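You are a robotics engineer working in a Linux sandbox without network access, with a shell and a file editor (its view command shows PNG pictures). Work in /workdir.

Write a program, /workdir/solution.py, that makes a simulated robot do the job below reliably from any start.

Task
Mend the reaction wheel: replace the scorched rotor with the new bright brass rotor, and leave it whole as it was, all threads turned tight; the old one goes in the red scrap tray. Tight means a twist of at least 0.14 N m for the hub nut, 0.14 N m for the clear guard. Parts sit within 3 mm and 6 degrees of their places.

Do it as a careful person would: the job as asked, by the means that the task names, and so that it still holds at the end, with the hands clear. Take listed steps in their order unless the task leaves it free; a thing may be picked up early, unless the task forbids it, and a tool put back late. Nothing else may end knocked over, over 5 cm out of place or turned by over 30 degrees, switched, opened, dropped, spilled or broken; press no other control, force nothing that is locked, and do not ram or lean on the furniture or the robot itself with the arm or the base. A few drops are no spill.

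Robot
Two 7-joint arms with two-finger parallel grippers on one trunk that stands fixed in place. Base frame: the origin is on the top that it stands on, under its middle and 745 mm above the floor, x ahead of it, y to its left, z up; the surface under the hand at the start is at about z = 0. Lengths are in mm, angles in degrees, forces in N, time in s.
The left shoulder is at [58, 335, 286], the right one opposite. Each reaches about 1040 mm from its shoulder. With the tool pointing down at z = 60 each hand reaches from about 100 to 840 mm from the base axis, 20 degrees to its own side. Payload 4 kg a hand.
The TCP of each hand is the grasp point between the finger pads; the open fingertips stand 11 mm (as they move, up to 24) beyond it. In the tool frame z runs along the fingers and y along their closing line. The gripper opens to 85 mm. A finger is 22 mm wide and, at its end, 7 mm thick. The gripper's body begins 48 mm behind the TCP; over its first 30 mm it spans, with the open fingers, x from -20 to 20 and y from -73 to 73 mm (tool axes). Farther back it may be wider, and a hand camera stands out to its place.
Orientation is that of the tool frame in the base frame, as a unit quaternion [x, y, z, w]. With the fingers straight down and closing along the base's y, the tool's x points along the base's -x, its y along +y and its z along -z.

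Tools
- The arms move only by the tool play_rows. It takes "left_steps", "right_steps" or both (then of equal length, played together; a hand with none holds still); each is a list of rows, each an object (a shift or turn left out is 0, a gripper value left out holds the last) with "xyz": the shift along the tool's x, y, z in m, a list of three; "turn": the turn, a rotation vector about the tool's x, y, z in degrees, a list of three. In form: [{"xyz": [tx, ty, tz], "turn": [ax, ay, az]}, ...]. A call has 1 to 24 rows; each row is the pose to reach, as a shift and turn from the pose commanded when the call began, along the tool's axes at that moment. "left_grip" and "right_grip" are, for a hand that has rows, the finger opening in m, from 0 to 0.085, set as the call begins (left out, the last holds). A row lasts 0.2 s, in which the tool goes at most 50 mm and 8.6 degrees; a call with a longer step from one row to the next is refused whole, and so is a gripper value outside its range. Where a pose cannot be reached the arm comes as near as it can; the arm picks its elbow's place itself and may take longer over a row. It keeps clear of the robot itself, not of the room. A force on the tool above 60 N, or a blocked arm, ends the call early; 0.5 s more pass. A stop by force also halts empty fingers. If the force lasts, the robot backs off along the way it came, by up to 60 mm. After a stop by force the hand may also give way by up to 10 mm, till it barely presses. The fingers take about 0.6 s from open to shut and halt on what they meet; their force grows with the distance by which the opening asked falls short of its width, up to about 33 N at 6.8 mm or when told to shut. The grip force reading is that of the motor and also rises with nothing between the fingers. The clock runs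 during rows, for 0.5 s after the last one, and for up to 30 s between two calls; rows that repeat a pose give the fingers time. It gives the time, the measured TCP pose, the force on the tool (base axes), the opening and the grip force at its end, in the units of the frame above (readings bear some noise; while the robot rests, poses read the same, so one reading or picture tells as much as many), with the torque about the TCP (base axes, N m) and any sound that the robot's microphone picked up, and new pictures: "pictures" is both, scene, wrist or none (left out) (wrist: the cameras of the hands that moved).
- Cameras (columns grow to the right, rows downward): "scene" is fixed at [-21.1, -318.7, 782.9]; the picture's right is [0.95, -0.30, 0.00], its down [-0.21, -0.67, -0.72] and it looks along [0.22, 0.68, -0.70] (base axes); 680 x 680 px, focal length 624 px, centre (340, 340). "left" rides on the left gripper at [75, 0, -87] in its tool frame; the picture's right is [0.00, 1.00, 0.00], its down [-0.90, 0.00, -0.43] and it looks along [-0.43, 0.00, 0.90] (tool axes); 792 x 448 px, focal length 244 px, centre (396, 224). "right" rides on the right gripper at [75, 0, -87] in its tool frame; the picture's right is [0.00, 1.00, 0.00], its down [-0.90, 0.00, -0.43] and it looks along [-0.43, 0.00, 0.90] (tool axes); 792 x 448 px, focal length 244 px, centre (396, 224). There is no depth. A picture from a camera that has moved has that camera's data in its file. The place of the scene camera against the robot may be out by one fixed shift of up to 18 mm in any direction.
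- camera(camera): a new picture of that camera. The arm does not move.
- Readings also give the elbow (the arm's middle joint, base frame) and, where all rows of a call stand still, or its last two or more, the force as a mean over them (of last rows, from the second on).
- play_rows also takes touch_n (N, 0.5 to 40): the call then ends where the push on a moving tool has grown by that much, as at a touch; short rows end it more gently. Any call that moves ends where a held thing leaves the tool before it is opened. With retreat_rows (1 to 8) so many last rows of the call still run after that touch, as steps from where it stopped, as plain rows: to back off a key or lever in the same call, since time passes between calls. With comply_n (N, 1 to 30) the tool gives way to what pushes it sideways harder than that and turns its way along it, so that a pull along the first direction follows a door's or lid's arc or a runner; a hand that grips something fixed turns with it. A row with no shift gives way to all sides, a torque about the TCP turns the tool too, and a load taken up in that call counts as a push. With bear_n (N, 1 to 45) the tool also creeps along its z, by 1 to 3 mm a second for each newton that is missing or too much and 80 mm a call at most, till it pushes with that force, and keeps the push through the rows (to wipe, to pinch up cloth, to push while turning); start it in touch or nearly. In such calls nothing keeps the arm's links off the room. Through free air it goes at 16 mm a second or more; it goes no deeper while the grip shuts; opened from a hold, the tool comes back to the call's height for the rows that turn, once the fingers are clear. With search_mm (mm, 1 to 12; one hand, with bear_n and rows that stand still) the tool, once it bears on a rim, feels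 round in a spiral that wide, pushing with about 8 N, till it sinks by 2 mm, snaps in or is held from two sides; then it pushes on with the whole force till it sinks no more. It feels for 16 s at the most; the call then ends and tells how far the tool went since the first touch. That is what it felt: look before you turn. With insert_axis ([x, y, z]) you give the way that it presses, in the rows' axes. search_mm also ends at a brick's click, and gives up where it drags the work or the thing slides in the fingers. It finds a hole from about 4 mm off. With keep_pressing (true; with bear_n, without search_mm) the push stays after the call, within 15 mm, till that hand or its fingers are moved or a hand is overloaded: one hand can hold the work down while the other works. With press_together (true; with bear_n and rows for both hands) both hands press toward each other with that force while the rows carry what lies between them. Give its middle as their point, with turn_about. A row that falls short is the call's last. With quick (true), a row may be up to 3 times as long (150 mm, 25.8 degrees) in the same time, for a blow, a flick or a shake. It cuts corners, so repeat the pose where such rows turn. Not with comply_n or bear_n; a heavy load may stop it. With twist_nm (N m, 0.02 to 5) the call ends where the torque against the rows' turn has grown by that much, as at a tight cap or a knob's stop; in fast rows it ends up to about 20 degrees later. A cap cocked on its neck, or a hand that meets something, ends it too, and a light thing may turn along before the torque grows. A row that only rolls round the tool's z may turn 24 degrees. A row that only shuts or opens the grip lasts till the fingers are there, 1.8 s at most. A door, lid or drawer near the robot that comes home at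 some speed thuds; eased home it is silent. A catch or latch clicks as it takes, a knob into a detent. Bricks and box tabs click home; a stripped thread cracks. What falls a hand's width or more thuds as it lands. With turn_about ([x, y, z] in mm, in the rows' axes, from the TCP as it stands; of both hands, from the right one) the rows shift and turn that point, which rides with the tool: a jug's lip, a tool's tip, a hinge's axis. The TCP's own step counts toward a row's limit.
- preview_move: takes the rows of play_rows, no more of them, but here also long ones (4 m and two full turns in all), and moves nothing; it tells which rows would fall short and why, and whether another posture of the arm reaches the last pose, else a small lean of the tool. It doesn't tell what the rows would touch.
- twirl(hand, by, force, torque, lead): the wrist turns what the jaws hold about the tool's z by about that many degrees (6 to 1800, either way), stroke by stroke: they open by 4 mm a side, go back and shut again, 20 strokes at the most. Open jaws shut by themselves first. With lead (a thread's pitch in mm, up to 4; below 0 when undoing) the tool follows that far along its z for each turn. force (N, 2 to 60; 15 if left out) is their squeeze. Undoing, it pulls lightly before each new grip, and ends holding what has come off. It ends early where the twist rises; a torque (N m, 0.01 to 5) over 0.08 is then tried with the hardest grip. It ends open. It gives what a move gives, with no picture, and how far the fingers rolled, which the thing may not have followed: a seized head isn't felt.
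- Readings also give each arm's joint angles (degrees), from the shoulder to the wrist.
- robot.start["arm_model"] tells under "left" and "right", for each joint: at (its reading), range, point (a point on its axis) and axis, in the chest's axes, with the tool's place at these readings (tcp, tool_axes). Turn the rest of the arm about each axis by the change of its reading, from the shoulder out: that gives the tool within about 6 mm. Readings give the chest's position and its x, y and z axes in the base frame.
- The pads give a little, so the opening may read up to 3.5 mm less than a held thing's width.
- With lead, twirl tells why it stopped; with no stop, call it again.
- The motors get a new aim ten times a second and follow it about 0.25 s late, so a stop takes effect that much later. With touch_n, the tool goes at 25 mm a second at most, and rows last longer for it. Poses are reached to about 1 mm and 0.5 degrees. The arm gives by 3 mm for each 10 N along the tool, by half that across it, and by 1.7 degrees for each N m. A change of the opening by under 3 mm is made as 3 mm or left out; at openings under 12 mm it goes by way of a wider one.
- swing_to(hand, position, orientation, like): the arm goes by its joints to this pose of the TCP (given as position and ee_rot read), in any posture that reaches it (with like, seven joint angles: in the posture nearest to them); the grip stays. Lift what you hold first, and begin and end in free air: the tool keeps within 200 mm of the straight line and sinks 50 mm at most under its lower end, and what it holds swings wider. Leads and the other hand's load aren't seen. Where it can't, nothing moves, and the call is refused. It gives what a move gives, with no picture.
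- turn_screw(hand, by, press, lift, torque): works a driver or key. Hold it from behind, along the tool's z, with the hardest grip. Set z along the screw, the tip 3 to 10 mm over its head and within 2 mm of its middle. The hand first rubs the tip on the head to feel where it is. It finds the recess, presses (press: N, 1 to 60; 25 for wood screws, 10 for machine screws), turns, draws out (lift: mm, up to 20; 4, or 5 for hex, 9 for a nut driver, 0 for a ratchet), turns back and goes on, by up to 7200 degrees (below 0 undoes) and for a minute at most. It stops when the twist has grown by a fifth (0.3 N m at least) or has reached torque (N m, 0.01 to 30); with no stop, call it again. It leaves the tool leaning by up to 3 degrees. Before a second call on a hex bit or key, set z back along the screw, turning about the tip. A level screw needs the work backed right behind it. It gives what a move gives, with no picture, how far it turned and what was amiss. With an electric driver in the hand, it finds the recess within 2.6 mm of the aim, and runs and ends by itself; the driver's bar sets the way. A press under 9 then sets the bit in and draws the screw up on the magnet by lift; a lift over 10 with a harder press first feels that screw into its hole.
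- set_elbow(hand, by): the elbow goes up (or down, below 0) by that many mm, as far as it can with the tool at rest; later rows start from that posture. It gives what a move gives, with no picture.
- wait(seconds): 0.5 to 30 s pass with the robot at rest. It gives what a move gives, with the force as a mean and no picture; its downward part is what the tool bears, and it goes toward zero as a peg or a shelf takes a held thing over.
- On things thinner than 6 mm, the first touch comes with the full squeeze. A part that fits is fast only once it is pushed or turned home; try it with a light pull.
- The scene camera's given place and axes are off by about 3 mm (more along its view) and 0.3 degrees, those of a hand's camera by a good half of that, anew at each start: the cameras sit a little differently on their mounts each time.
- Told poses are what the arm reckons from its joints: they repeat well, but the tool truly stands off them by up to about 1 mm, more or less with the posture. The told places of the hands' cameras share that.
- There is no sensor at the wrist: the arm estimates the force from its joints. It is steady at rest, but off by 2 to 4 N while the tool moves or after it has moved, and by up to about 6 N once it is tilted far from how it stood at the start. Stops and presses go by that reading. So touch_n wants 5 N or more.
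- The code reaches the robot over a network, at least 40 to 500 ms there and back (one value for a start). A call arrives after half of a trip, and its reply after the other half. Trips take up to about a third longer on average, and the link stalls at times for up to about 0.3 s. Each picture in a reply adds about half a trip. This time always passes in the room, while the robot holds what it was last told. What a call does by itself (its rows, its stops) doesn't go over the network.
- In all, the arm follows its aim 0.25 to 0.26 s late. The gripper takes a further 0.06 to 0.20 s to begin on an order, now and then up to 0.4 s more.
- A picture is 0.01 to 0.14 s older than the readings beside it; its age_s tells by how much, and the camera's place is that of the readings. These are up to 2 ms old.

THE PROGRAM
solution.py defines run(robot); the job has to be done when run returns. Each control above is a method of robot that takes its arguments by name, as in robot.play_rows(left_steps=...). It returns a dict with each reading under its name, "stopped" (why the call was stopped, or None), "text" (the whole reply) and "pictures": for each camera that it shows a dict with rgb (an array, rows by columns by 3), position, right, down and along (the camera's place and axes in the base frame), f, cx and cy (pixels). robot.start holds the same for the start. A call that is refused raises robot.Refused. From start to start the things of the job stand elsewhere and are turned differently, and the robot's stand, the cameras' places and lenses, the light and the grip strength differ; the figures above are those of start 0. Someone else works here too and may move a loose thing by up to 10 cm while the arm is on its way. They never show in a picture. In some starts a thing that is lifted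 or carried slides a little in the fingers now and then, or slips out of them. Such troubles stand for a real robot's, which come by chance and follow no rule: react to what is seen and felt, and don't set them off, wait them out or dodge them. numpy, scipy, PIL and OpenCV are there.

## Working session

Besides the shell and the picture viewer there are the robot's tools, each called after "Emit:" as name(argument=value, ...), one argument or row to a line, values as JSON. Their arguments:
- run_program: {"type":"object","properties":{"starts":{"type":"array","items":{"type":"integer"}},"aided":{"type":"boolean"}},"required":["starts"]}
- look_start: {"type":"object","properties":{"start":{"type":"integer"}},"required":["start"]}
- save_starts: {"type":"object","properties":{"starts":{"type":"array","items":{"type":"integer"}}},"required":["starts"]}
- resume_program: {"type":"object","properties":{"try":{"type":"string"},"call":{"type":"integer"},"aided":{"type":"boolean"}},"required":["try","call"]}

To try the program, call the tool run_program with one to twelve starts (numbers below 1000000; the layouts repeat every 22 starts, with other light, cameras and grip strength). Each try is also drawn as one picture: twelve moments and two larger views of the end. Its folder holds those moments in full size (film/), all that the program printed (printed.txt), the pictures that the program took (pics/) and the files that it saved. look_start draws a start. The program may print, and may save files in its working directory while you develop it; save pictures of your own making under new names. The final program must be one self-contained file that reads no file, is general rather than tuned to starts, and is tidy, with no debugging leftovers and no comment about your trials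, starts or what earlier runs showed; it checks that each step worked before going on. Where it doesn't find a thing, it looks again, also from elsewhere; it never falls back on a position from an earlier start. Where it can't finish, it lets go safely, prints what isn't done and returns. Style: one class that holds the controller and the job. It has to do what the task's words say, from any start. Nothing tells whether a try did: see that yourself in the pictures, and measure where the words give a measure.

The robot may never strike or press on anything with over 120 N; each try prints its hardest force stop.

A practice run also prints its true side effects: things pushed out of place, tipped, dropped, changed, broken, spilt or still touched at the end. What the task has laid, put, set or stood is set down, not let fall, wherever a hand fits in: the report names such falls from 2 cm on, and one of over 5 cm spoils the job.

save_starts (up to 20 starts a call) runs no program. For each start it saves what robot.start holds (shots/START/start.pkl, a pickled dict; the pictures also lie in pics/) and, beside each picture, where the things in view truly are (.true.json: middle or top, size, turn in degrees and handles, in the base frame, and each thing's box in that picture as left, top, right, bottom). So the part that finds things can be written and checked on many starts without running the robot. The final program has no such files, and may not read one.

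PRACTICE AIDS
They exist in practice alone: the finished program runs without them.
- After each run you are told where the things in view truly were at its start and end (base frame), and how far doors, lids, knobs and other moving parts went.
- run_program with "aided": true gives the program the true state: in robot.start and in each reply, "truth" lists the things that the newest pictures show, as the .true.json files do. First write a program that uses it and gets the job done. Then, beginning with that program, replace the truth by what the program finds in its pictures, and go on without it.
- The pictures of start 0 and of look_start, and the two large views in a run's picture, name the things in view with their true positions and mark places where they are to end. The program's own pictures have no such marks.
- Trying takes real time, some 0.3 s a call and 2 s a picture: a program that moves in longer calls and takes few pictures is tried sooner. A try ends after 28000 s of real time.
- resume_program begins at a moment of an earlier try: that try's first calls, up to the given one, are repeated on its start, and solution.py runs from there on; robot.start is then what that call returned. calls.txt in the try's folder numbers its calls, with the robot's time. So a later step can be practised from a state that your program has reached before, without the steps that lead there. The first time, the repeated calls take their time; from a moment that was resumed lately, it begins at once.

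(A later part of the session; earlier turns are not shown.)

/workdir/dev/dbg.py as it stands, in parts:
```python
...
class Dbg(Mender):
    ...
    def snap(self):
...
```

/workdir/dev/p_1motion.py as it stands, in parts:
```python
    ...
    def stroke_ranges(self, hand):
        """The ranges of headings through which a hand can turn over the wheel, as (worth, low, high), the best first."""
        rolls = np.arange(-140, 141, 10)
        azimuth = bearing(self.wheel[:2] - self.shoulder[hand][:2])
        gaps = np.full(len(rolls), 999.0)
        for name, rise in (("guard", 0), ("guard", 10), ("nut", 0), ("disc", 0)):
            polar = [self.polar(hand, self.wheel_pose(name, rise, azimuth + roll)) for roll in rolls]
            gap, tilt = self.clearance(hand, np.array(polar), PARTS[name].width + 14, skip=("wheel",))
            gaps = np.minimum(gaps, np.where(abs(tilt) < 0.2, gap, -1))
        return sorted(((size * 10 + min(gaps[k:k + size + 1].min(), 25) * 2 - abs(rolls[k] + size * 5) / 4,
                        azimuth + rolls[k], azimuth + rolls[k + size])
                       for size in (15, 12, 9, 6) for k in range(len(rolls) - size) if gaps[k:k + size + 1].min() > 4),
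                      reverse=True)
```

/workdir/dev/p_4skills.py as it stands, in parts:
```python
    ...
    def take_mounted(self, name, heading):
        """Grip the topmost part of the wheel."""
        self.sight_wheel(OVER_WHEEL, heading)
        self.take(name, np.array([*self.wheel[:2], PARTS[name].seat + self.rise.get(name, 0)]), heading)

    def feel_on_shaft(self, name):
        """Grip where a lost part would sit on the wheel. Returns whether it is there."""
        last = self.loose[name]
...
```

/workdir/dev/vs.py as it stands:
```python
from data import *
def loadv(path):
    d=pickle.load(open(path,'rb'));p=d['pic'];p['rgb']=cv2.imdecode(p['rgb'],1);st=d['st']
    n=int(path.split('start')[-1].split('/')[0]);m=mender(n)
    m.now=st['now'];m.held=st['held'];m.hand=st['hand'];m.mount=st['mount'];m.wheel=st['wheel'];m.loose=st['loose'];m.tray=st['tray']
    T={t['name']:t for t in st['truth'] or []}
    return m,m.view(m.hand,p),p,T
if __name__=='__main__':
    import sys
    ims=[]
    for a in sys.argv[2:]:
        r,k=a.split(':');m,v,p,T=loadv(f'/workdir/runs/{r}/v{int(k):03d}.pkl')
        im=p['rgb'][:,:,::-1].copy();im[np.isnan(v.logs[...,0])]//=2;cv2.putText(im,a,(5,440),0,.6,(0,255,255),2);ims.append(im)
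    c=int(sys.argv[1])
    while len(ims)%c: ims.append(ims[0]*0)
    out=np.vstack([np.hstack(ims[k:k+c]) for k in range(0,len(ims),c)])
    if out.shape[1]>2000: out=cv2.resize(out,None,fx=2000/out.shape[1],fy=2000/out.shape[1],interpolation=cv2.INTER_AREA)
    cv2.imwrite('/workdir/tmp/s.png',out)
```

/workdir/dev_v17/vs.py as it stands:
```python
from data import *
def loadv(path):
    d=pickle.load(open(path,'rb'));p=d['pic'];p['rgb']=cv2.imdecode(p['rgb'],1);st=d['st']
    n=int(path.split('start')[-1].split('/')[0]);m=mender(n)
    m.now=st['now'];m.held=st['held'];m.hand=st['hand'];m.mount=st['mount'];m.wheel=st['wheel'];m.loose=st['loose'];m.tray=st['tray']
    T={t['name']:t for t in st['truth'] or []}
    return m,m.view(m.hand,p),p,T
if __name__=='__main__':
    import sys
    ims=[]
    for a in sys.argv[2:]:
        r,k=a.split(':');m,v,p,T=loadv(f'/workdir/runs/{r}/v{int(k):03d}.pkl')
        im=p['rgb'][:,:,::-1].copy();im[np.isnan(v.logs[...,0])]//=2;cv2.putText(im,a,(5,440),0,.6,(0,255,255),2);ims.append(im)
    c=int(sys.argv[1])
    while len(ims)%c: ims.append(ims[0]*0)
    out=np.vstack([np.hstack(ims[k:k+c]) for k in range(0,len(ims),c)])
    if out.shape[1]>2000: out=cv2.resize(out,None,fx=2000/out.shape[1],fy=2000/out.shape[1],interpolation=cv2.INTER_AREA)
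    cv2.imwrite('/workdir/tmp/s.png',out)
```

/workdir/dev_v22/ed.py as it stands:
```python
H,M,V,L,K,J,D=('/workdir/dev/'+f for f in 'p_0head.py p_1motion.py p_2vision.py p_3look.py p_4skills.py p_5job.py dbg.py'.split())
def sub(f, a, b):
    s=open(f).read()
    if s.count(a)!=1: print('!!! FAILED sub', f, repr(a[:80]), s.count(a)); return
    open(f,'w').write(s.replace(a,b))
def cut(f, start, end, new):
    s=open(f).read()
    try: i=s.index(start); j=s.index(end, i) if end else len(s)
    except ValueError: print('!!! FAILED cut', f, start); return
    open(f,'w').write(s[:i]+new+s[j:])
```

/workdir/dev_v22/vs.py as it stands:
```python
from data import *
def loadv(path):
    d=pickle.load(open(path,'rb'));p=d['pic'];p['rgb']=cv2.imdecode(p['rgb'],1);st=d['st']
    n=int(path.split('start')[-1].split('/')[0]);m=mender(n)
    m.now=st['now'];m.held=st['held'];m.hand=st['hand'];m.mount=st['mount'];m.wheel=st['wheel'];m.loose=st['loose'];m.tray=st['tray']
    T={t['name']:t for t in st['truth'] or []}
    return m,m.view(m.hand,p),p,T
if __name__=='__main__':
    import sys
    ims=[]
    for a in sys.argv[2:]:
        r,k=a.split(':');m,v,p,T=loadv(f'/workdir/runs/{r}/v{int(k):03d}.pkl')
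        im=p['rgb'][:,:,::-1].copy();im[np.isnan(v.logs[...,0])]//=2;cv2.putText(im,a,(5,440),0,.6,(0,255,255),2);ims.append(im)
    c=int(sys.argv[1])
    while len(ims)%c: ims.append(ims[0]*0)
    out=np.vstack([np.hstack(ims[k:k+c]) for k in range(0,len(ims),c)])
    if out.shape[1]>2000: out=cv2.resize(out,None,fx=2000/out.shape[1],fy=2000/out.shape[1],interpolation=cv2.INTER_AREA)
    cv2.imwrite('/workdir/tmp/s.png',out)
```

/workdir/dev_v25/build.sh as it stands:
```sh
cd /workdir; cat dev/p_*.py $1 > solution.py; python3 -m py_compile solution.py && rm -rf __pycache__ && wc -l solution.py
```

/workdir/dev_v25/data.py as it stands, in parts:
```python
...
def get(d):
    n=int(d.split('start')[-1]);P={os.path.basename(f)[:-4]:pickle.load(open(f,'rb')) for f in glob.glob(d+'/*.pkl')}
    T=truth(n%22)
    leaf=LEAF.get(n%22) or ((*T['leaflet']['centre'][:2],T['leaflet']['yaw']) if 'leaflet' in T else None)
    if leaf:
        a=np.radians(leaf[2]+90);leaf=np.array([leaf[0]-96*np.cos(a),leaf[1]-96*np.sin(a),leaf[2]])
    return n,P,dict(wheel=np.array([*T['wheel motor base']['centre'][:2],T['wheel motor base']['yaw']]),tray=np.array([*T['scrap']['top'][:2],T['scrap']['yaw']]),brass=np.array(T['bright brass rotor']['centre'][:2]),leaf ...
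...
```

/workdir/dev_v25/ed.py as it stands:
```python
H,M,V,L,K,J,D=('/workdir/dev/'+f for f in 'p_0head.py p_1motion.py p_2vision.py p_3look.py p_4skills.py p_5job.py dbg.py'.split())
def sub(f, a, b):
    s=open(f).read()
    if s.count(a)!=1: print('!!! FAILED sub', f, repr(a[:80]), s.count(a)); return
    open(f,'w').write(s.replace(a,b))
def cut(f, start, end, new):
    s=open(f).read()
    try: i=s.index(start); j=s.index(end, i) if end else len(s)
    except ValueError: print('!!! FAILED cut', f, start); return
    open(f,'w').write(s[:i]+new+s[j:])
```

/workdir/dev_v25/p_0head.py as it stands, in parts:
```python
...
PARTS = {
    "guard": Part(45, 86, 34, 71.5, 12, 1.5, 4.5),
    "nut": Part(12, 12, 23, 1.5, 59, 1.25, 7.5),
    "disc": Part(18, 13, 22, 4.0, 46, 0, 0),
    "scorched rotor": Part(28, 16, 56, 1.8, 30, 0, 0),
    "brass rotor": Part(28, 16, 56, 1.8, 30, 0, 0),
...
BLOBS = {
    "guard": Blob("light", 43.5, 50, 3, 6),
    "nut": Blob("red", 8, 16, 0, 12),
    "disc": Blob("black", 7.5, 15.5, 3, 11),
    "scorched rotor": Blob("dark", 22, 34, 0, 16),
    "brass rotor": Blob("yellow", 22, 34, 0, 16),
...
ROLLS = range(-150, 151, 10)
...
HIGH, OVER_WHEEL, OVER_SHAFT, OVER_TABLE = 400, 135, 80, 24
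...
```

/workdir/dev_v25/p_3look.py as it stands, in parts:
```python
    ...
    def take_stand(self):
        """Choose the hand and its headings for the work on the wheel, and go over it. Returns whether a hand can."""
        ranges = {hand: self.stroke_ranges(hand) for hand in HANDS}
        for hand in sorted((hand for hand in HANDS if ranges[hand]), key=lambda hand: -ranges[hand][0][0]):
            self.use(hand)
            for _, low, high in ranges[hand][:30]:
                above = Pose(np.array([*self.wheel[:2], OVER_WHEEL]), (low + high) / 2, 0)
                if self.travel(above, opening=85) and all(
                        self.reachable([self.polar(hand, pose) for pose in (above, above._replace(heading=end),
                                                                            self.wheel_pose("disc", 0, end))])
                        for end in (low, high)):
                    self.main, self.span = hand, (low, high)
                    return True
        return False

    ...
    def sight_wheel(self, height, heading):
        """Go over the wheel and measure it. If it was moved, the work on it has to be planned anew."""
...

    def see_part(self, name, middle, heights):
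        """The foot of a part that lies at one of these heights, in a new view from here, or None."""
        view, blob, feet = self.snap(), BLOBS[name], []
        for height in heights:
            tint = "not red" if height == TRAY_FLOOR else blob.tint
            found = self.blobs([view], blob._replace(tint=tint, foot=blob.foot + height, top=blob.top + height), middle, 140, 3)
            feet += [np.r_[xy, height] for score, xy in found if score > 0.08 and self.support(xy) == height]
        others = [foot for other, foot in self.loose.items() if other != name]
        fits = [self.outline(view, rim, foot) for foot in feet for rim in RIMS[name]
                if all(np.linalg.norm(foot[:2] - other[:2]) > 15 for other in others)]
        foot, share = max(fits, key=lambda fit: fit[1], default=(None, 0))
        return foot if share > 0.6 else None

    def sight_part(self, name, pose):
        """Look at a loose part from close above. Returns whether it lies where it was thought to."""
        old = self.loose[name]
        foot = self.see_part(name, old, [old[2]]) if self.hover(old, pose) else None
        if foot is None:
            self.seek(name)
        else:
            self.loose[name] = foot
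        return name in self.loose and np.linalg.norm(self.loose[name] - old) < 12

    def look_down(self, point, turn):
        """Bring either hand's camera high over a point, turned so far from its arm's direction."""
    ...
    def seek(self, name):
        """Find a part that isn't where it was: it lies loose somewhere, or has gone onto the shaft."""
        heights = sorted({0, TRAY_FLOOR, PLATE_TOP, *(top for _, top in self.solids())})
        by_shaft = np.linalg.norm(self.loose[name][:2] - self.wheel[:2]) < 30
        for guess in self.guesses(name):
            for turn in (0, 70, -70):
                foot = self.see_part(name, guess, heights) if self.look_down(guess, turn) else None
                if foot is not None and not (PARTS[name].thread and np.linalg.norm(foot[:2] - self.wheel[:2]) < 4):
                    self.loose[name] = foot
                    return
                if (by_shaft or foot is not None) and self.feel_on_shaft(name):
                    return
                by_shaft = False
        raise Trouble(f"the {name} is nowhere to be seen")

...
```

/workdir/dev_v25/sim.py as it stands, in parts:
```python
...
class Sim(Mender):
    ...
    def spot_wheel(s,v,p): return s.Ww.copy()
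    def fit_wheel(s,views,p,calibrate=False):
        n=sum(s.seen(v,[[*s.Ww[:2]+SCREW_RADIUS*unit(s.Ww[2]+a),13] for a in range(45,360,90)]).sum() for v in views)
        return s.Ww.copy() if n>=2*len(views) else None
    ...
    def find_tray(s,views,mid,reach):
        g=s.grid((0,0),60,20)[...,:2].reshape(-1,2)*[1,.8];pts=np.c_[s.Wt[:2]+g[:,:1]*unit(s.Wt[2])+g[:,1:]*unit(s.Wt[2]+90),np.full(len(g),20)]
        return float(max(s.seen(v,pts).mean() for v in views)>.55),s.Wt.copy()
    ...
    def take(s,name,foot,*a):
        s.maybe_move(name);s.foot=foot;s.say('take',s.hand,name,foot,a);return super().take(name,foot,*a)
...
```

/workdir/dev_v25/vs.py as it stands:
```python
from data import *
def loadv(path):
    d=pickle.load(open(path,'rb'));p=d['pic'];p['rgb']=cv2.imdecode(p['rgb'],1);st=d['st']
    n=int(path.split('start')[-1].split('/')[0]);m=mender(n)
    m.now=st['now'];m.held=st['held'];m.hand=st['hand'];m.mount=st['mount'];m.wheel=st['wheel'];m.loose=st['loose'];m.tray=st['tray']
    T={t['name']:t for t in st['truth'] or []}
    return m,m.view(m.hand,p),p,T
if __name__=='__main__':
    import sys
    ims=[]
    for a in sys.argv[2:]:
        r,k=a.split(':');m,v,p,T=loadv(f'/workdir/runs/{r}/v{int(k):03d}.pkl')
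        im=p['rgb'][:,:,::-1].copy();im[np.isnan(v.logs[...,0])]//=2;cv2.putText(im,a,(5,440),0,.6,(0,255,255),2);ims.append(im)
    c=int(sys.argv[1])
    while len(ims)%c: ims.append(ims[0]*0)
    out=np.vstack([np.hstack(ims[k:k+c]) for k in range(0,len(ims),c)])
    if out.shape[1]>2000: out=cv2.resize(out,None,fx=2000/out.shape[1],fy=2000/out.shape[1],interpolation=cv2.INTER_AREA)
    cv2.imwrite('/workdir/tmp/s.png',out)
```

View /workdir/tmp/s.png

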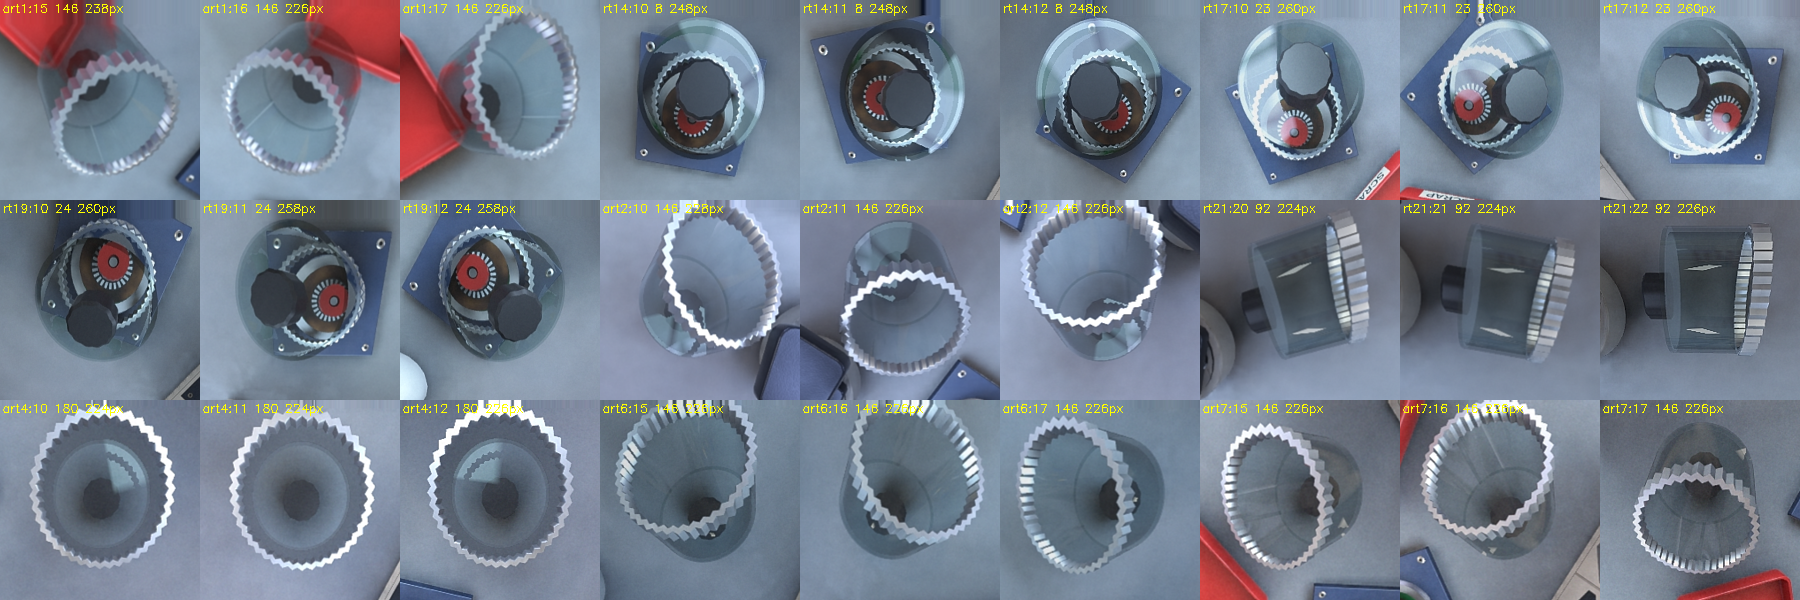

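```bash
cd /workdir/dev; python3 t30.py nut 25; cp ../tmp/s.png ../tmp/a.png; python3 t30.py disc 32;  cp ../tmp/s.png ../tmp/b.png; python3 t30.py rotor 50; python3 -c "
import cv2,numpy as np
cv2.imwrite('/workdir/tmp/s.png',np.vstack([cv2.imread('/workdir/tmp/'+f) for f in ('a.png','b.png','s.png')]))"
```

```text
{'name': 'hub nut', 'centre': [71.0, 272.0, 11.0], 'size': [24.0, 24.0, 12.0], 'yaw': 124.0, 'tilt': 90, 'foot_top_z': [-5.0, 27.0]}
{'name': 'encoder disc', 'centre': [233.0, 43.0, 6.0], 'size': [36.0, 36.0, 13.0], 'yaw': 86.0, 'tilt': 180, 'foot_top_z': [0.0, 13.0]}
{'name': 'scorched rotor', 'centre': [113.0, -50.0, 18.0], 'size': [56.0, 56.0, 16.0], 'yaw': 100.0, 'tilt': 22, 'foot_top_z': [0.0, 36.0]}
```

View /workdir/tmp/s.png

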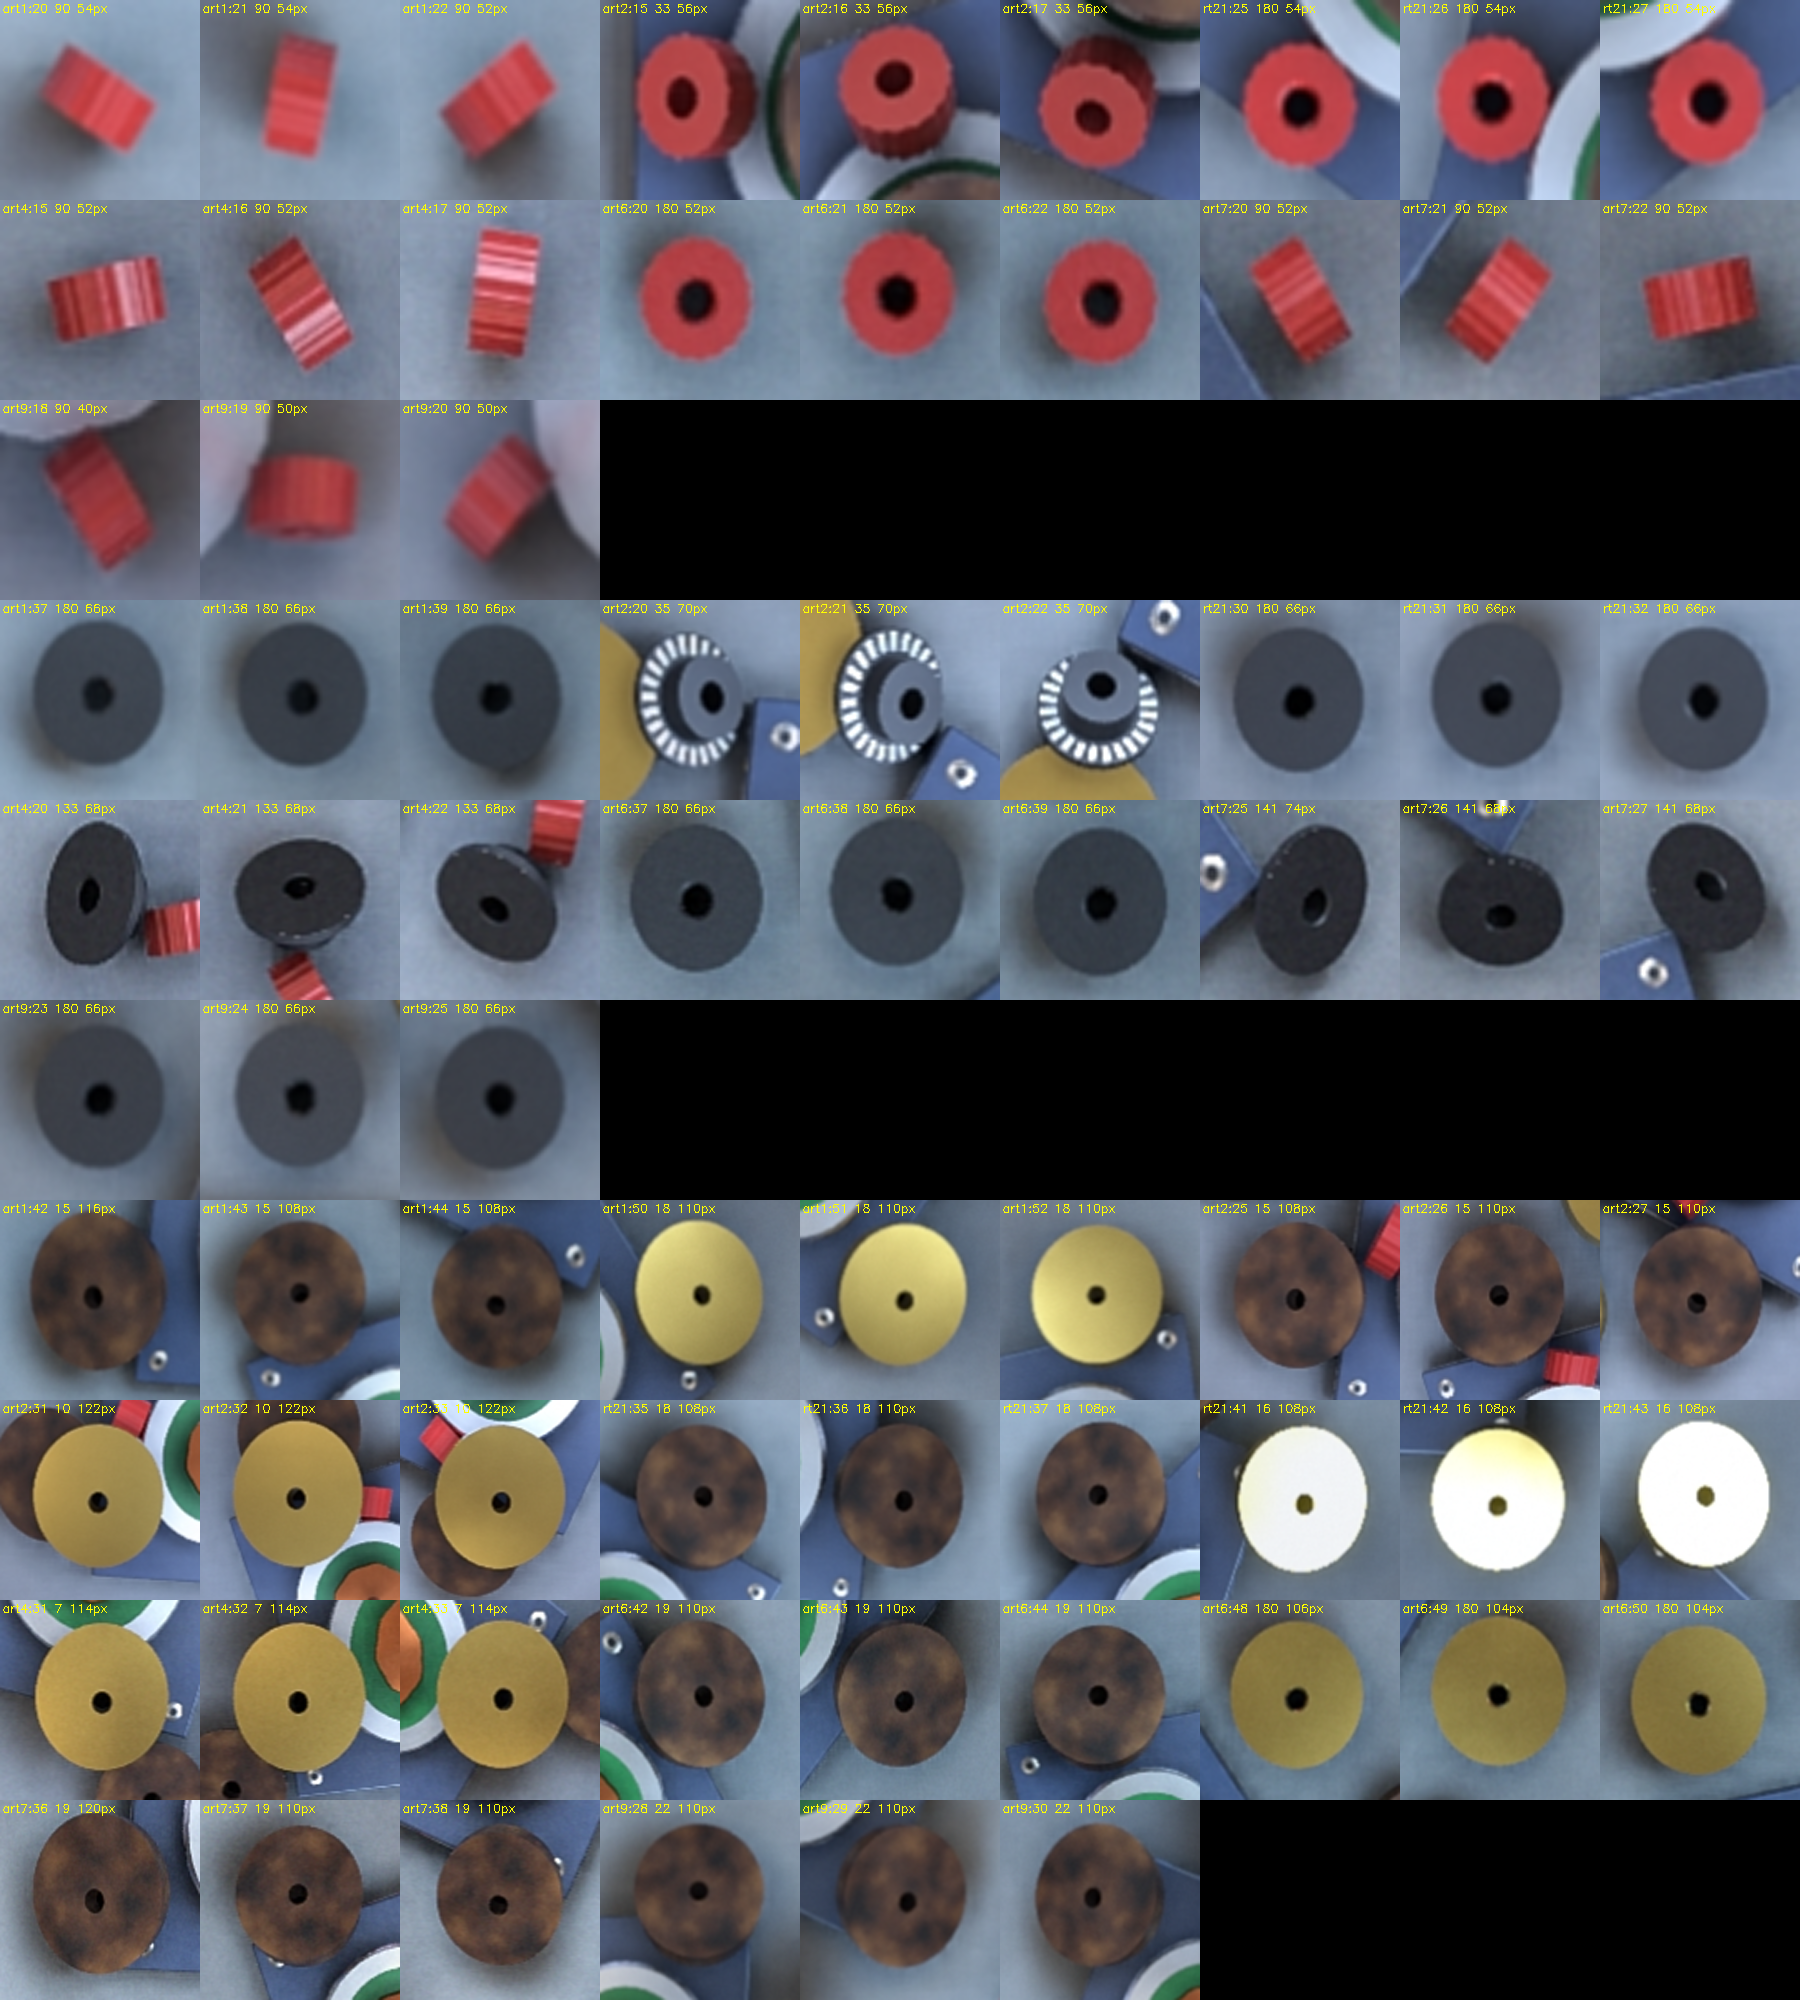

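```bash
cd /workdir/dev; python3 - <<'E'
from ed import *
sub(L,"""                        for end in (low, high)):""","""                        for end in (low - 10, high + 10)):""")
sub(M,"""        return sorted(((size * 10 + min(gaps[k:k + size + 1].min(), 25) * 2 - abs(rolls[k] + size * 5) / 4,
""","""        worths = 2 * np.minimum(gaps, 25) - 2 * np.interp(rolls, ROLLS, self.shunned)
        return sorted(((size * 10 + worths[k:k + size + 1].min() - abs(rolls[k] + size * 5) / 4,
""")
sub(K,"""        self.sight_wheel(OVER_WHEEL, heading)
        self.take(name, np.array([*self.wheel[:2], PARTS[name].seat + self.rise.get(name, 0)]), heading)
""","""        self.sight_wheel(OVER_WHEEL, heading)
        self.planned = False
        self.take(name, np.array([*self.wheel[:2], PARTS[name].seat + self.rise.get(name, 0)]), heading)
        self.planned = True
""")
sub(K,'''"""Grip the topmost part of the wheel."""''','''"""Grip the topmost part of the wheel. If that fails, the work on the wheel has to be planned anew."""''')
sub(L,'''    def see_part(self, name, middle, heights):
        """The foot of a part that lies at one of these heights, in a new view from here, or None."""
        view, blob, feet = self.snap(), BLOBS[name], []
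''','''    def refresh(self, view):
        """Take from a view how the tray and the wheel stand now, if it shows them: a falling part may push them."""
        score, place = self.find_tray([view], self.tray, 60)
        if score > 0.3:
            self.tray = place
        place = self.fit_wheel([view], self.spot_wheel(view, self.wheel))
        if place is not None:
            self.wheel = place

    def see_part(self, view, name, middle, heights):
        """The foot of a part that lies at one of these heights, or None."""
        blob, feet = BLOBS[name], []
''')
sub(L,"self.see_part(name, old, [old[2]])","self.see_part(self.snap(), name, old, [old[2]])")
sub(L,"""                foot = self.see_part(name, guess, heights) if self.look_down(guess, turn) else None
""","""                foot = None
                if self.look_down(guess, turn):
                    view = self.snap()
                    self.refresh(view)
                    foot = self.see_part(view, name, guess, heights)
""")
E
sh build.sh dev/dbg.py; cat sim.py | head -120; cat all.sh
```

```text
1536 solution.py
"""planning-only simulator: python3 sim.py seed0 nseeds [layouts...]  (V=1 verbose)"""
from data import *
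import sys,time,os,io,contextlib,traceback
LAY=pickle.load(open('/workdir/tmp/layouts.pkl','rb'))
if LAY[10]['leaflet'] is None: LAY[10]['leaflet']=np.array([-132.6,-426.5,89.4])
VERB=os.environ.get('V')
class FR:
    class Refused(Exception): pass
class Sim(Mender):
    def __init__(s,n,seed,pm=0.0,pd=0.0):
        r=FR();r.start=load(n);super().__init__(r);s.now=dict(s.now);s.L=LAY[n];s.rng=np.random.default_rng(seed*100+n)
        s.W={NEW:np.r_[s.L['brass'],0]};s.Wt=s.L['tray'].copy();s.Ww=s.L['wheel'].copy();s.t=0;s.pm,s.pd=pm,pd;s.ev=[];s.carry=0;s.top=0;s.high=0;s.moves=s.drops=0;s.trace=[]
        s.pic={h:r.start['pictures'][h] for h in HANDS};s.black=np.zeros((448,792,3),np.uint8);s.parked=[]
    def say(s,*a):
        if VERB: print(f'{s.t:.0f}',*a,file=sys.stderr)
    def freeplace(s,xy,name):
        p=np.array([[*xy,2.]]);lo=s.loose;s.loose={k:v for k,v in s.W.items() if k!=name}
        g=min(s.off_things(p)[0],s.off_robot('left',p)[0],s.off_robot('right',p)[0],s.bare(p[:,:2])[0]+10);s.loose=lo
        return g-PARTS[name].radius
    def play(s,places,turns,opening=None,free=True,**lim):
        h=s.hand;at0=s.aim[h][0];k=len(places)-1;stop=None
        if s.held:
            d=np.linalg.norm(np.diff(np.r_[at0[None],places],axis=0),axis=1);s.carry+=d.sum();ft=places[:,2]-s.fingertip(PARTS[s.held].width)-PARTS[s.held].tip
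            far=np.linalg.norm(places[:,:2]-s.wheel[:2],axis=1)>100;s.high+=0.2*np.sum((ft>55)&far);s.top=max(s.top,ft.max());s.trace.append(places)
            if d.sum()>30 and s.drops<2 and s.rng.random()<s.pd:
                k=s.rng.integers(len(places));xy=places[k,:2]+s.rng.normal(0,8,2)
                if s.freeplace(xy,s.held)>0: s.W[s.held]=np.r_[xy,0];s.drops+=1;stop='drop';s.ev.append(f'drop {s.held} {xy.round()}');s.say(s.ev[-1])
                else: k=len(places)-1
        s.t+=0.2*(k+1)+0.8;s.aim[h]=places[k],turns[k];s.now.update({f'{h}_position':places[k].copy(),f'{h}_ee_rot':turns[k].as_quat(),'time':s.t})
        if opening is not None: s.now[f'{h}_gripper_width']=opening
        if stop: name,s.held=s.held,None;s.loose[name]=np.r_[places[k,:2],0];s.resync();raise Dropped(name)
    def detours(s,*a):
        r=super().detours(*a);s.nd=getattr(s,'nd',0)+1;s.say('detours',len(r));return r
    def reachable(s,way): return True
    def mind_elbow(s): pass
    def snap(s):
        h=s.hand;st=s.robot.start;q=s.pic[h];R0=Rot.from_quat(st[h+'_ee_rot']);at,R1=s.measured(h);D=R1*R0.inv()
        p=dict(q,rgb=s.black,position=at+D.apply(q['position']-np.array(st[h+'_position'])),**{k:D.apply(q[k]) for k in('right','down','along')})
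        return s.view(h,p)
    def seen(s,v,pts): return np.isfinite(s.sample(v,v.logs[...,0],np.float32(pts)[None]))[0]
    def recognise(s,views,sure):
        s.wheel,s.tray,s.leaflet=s.Ww.copy(),s.Wt.copy(),s.L['leaflet'];s.loose={NEW:s.W[NEW].copy()};return True
    def table_map(s,views): return s.L['table']
    def spot_wheel(s,v,p): return s.Ww.copy()
    def fit_wheel(s,views,p,calibrate=False):
        n=sum(s.seen(v,[[*s.Ww[:2]+SCREW_RADIUS*unit(s.Ww[2]+a),13] for a in range(45,360,90)]).sum() for v in views)
        return s.Ww.copy() if n>=2*len(views) else None
    def find_wheel(s,*a): return 1,s.Ww.copy()
    def find_tray(s,views,mid,reach):
        g=s.grid((0,0),60,20)[...,:2].reshape(-1,2)*[1,.8];pts=np.c_[s.Wt[:2]+g[:,:1]*unit(s.Wt[2])+g[:,1:]*unit(s.Wt[2]+90),np.full(len(g),20)]
        return float(max(s.seen(v,pts).mean() for v in views)>.55),s.Wt.copy()
    def blobs(s,views,blob,mid,reach,count=6):
        name=[k for k,b in BLOBS.items() if b==blob][0];return [(1,s.W[name][:2].copy())] if name in s.W else []
    def see_part(s,name,mid,heights):
        if name not in s.W: return None
        f=s.W[name];pts=np.c_[f[:2]+PARTS[name].radius*unit(np.arange(0,360,20)),np.full(18,f[2]+5)]
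        return f.copy() if abs(f[:2]-mid[:2]).max()<140 and f[2] in heights and s.seen(s.snap(),pts).mean()>.6 else None
    def vacant(s,v,mid,r):
        return all(np.linalg.norm(mid[:2]-f[:2])>r+PARTS[k].radius+2 for k,f in s.W.items())
    def maybe_move(s,name):
        if name in s.W and s.W[name][2]==0 and s.moves<2 and s.rng.random()<s.pm:
            for _ in range(50):
                xy=s.W[name][:2]+s.rng.uniform(30,100)*unit(s.rng.uniform(0,360))
                if s.freeplace(xy,name)>10: s.W[name]=np.r_[xy,0];s.moves+=1;s.ev.append(f'move {name} {xy.round()}');s.say(s.ev[-1]);return
    def sight_part(s,name,*a):
        s.maybe_move(name);return super().sight_part(name,*a)
    def take(s,name,foot,*a):
        s.maybe_move(name);s.foot=foot;s.say('take',s.hand,name,foot,a);return super().take(name,foot,*a)
    def clasp(s,name):
        ok=name in s.W and np.linalg.norm(s.W[name]-s.foot)<8 or name in s.stack and name not in s.W
        if not ok: raise Trouble('the fingers did not get '+name)
        s.W.pop(name,None);s.grip(PARTS[name].width-1)
    def lower(s,pose,force=6):
        if s.held: s.shift(s.raised(6.5,pose),2.5);return 6.5
        s.shift(pose,2.5)
    def set_down(s,foot,*a,**k):
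        name=s.held;r=super().set_down(foot,*a,**k);s.say('set_down',s.hand,name,foot,r)
        if r: s.W[name]=s.loose[name].copy();s.parked.append((name,foot))
        return r
    def unscrew(s,name): s.t+=130;s.rise[name]=PARTS[name].thread;s.shift(s.wheel_pose(name,s.rise[name],s.span[1]))
    def tighten(s,name): s.t+=130;s.tight.add(name);s.rise[name]=0.;s.shift(s.wheel_pose(name,0,s.span[0]));s.draw_back(name)
    def leave(s):
        s.rested=True
        try: s.rest()
        except Trouble: s.rested=False
def one(n,seed,pm,pd):
    m=Sim(n,seed,pm,pd);buf=io.StringIO();c=time.process_time()
    with contextlib.redirect_stdout(buf):
        try: m.mend()
        except Exception: print(traceback.format_exc()[-400:])
    L=buf.getvalue().strip().split('\n');ok=L[-1].startswith('The wheel is') and m.rested
    sb=[l.replace('Setback: ','') for l in L[:-1]]
    print(f"{n:2d}/{seed} {'ok  ' if ok else 'FAIL'} {m.main[0] if m.main else '-'} t={m.t:.0f} cpu={time.process_time()-c:.0f} carry={m.carry:.0f} top={m.top:.0f} high={m.high:.0f}s parks={len(m.parked)-4} det={getattr(m,'nd',0)}",m.ev if not ok or VERB else len(m.ev),[x[:45] for x in sb if 'fingers' not in x][:4] or '',flush=True)
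    return m
def draw(m,size=620):
    im=np.full((size,size,3),255,np.uint8);sc=size/1500;P=lambda p:(int(size/2-p[1]*sc),int(size/2-(p[0]-100)*sc))
    cells,room=m.table
    for c in cells[::2,::2][room[::2,::2]>3]: cv2.circle(im,P(c),2,(225,225,225),-1)
    box=lambda pl,a,b0,b1,col:cv2.polylines(im,[np.int32([P(pl[:2]+x*unit(pl[2])+y*unit(pl[2]+90)) for x,y in((-a,b0),(a,b0),(a,b1),(-a,b1))])],True,col,2)
    box(m.wheel,60,-60,60,(255,0,0));box(m.tray,65,-50,50,(0,0,255));box(m.leaflet,210,0,195,(0,140,0))
    for h in HANDS: cv2.circle(im,P(m.shoulder[h]),int(49*sc),(0,0,0),-1 if h==m.main else 2)
    cv2.circle(im,P((0,0)),int(50*sc),(0,0,0),1);cv2.circle(im,P(m.L['brass']),int(28*sc),(0,200,220),-1)
    for t in m.trace: cv2.polylines(im,[np.int32([P(p) for p in t])],False,(200,120,200),1)
    for k,f in m.parked: cv2.circle(im,P(f),int(PARTS[k].radius*sc),(0,0,0),1);cv2.putText(im,k[0],P(f),0,.4,(0,0,0))
    return im
if __name__=='__main__':
    s0,ns=int(sys.argv[1]),int(sys.argv[2]);ims=[]
    for seed in range(s0,s0+ns):
        for n in [int(a) for a in sys.argv[3:]] or range(22):
            m=one(n,seed,*((0,0) if seed==0 else (.2,.1)))
            if os.environ.get('D'): ims.append(draw(m,500));cv2.putText(ims[-1],str(n),(5,25),0,.8,(0,0,0),2)
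    if ims:
        while len(ims)%4: ims.append(ims[0]*0)
        cv2.imwrite('/workdir/tmp/'+os.environ['D']+'.png',np.vstack([np.hstack(ims[k:k+4]) for k in range(0,len(ims),4)]))
export OMP_NUM_THREADS=1; (D=${3:+a} python3 sim.py $1 $2 0 1 2 3 4 5 6 7 8 9 10 > ../tmp/a.txt 2>&1 &  D=${3:+b} python3 sim.py $1 $2 11 12 13 14 15 16 17 18 19 20 21 > ../tmp/b.txt 2>&1; wait); cat ../tmp/a.txt ../tmp/b.txt | cut -c1-250
```

```bash
cd /workdir/dev; python3 - <<'E'
from ed import *
sub('sim.py',"def see_part(s,name,mid,heights):","def refresh(s,v): pass\n    def see_part(s,view,name,mid,heights):")
E
time sh all.sh 0 1
```

```text
 0/0 ok   r t=783 cpu=16 carry=3726 top=85 high=0s parks=0 det=1 0 
 1/0 ok   l t=810 cpu=20 carry=2940 top=88 high=0s parks=1 det=0 0 
 2/0 ok   l t=823 cpu=22 carry=3314 top=88 high=0s parks=1 det=0 0 
 3/0 ok   r t=832 cpu=24 carry=3764 top=96 high=9s parks=1 det=1 0 
 4/0 ok   r t=773 cpu=20 carry=2837 top=88 high=0s parks=0 det=0 0 
 5/0 ok   l t=847 cpu=27 carry=3348 top=96 high=1s parks=2 det=0 0 
 6/0 ok   r t=830 cpu=24 carry=3000 top=87 high=0s parks=1 det=0 0 
 7/0 ok   l t=822 cpu=24 carry=3326 top=88 high=0s parks=1 det=0 0 
 8/0 ok   r t=863 cpu=27 carry=5015 top=96 high=11s parks=2 det=0 0 
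 9/0 ok   l t=783 cpu=21 carry=3203 top=88 high=0s parks=0 det=0 0 
10/0 ok   r t=833 cpu=27 carry=3868 top=88 high=0s parks=2 det=0 0 
11/0 ok   r t=812 cpu=19 carry=3746 top=87 high=0s parks=1 det=0 0 
12/0 ok   r t=834 cpu=20 carry=4936 top=120 high=11s parks=1 det=0 0 
13/0 ok   l t=773 cpu=19 carry=2508 top=87 high=0s parks=0 det=0 0 
14/0 ok   l t=813 cpu=23 carry=3188 top=88 high=0s parks=1 det=0 0 
15/0 ok   l t=842 cpu=27 carry=3950 top=88 high=0s parks=2 det=0 0 
16/0 ok   l t=810 cpu=25 carry=3248 top=88 high=0s parks=1 det=0 0 
17/0 ok   l t=839 cpu=27 carry=3318 top=88 high=0s parks=2 det=0 0 
18/0 ok   r t=843 cpu=27 carry=3301 top=96 high=2s parks=2 det=0 0 
19/0 ok   r t=823 cpu=24 carry=3525 top=88 high=0s parks=1 det=0 0 
20/0 ok   r t=834 cpu=26 carry=4296 top=202 high=10s parks=1 det=2 0 
21/0 ok   r t=820 cpu=23 carry=3172 top=88 high=1s parks=1 det=0 0 
real	4m24.272s
user	8m32.301s
sys	0m0.792s
```

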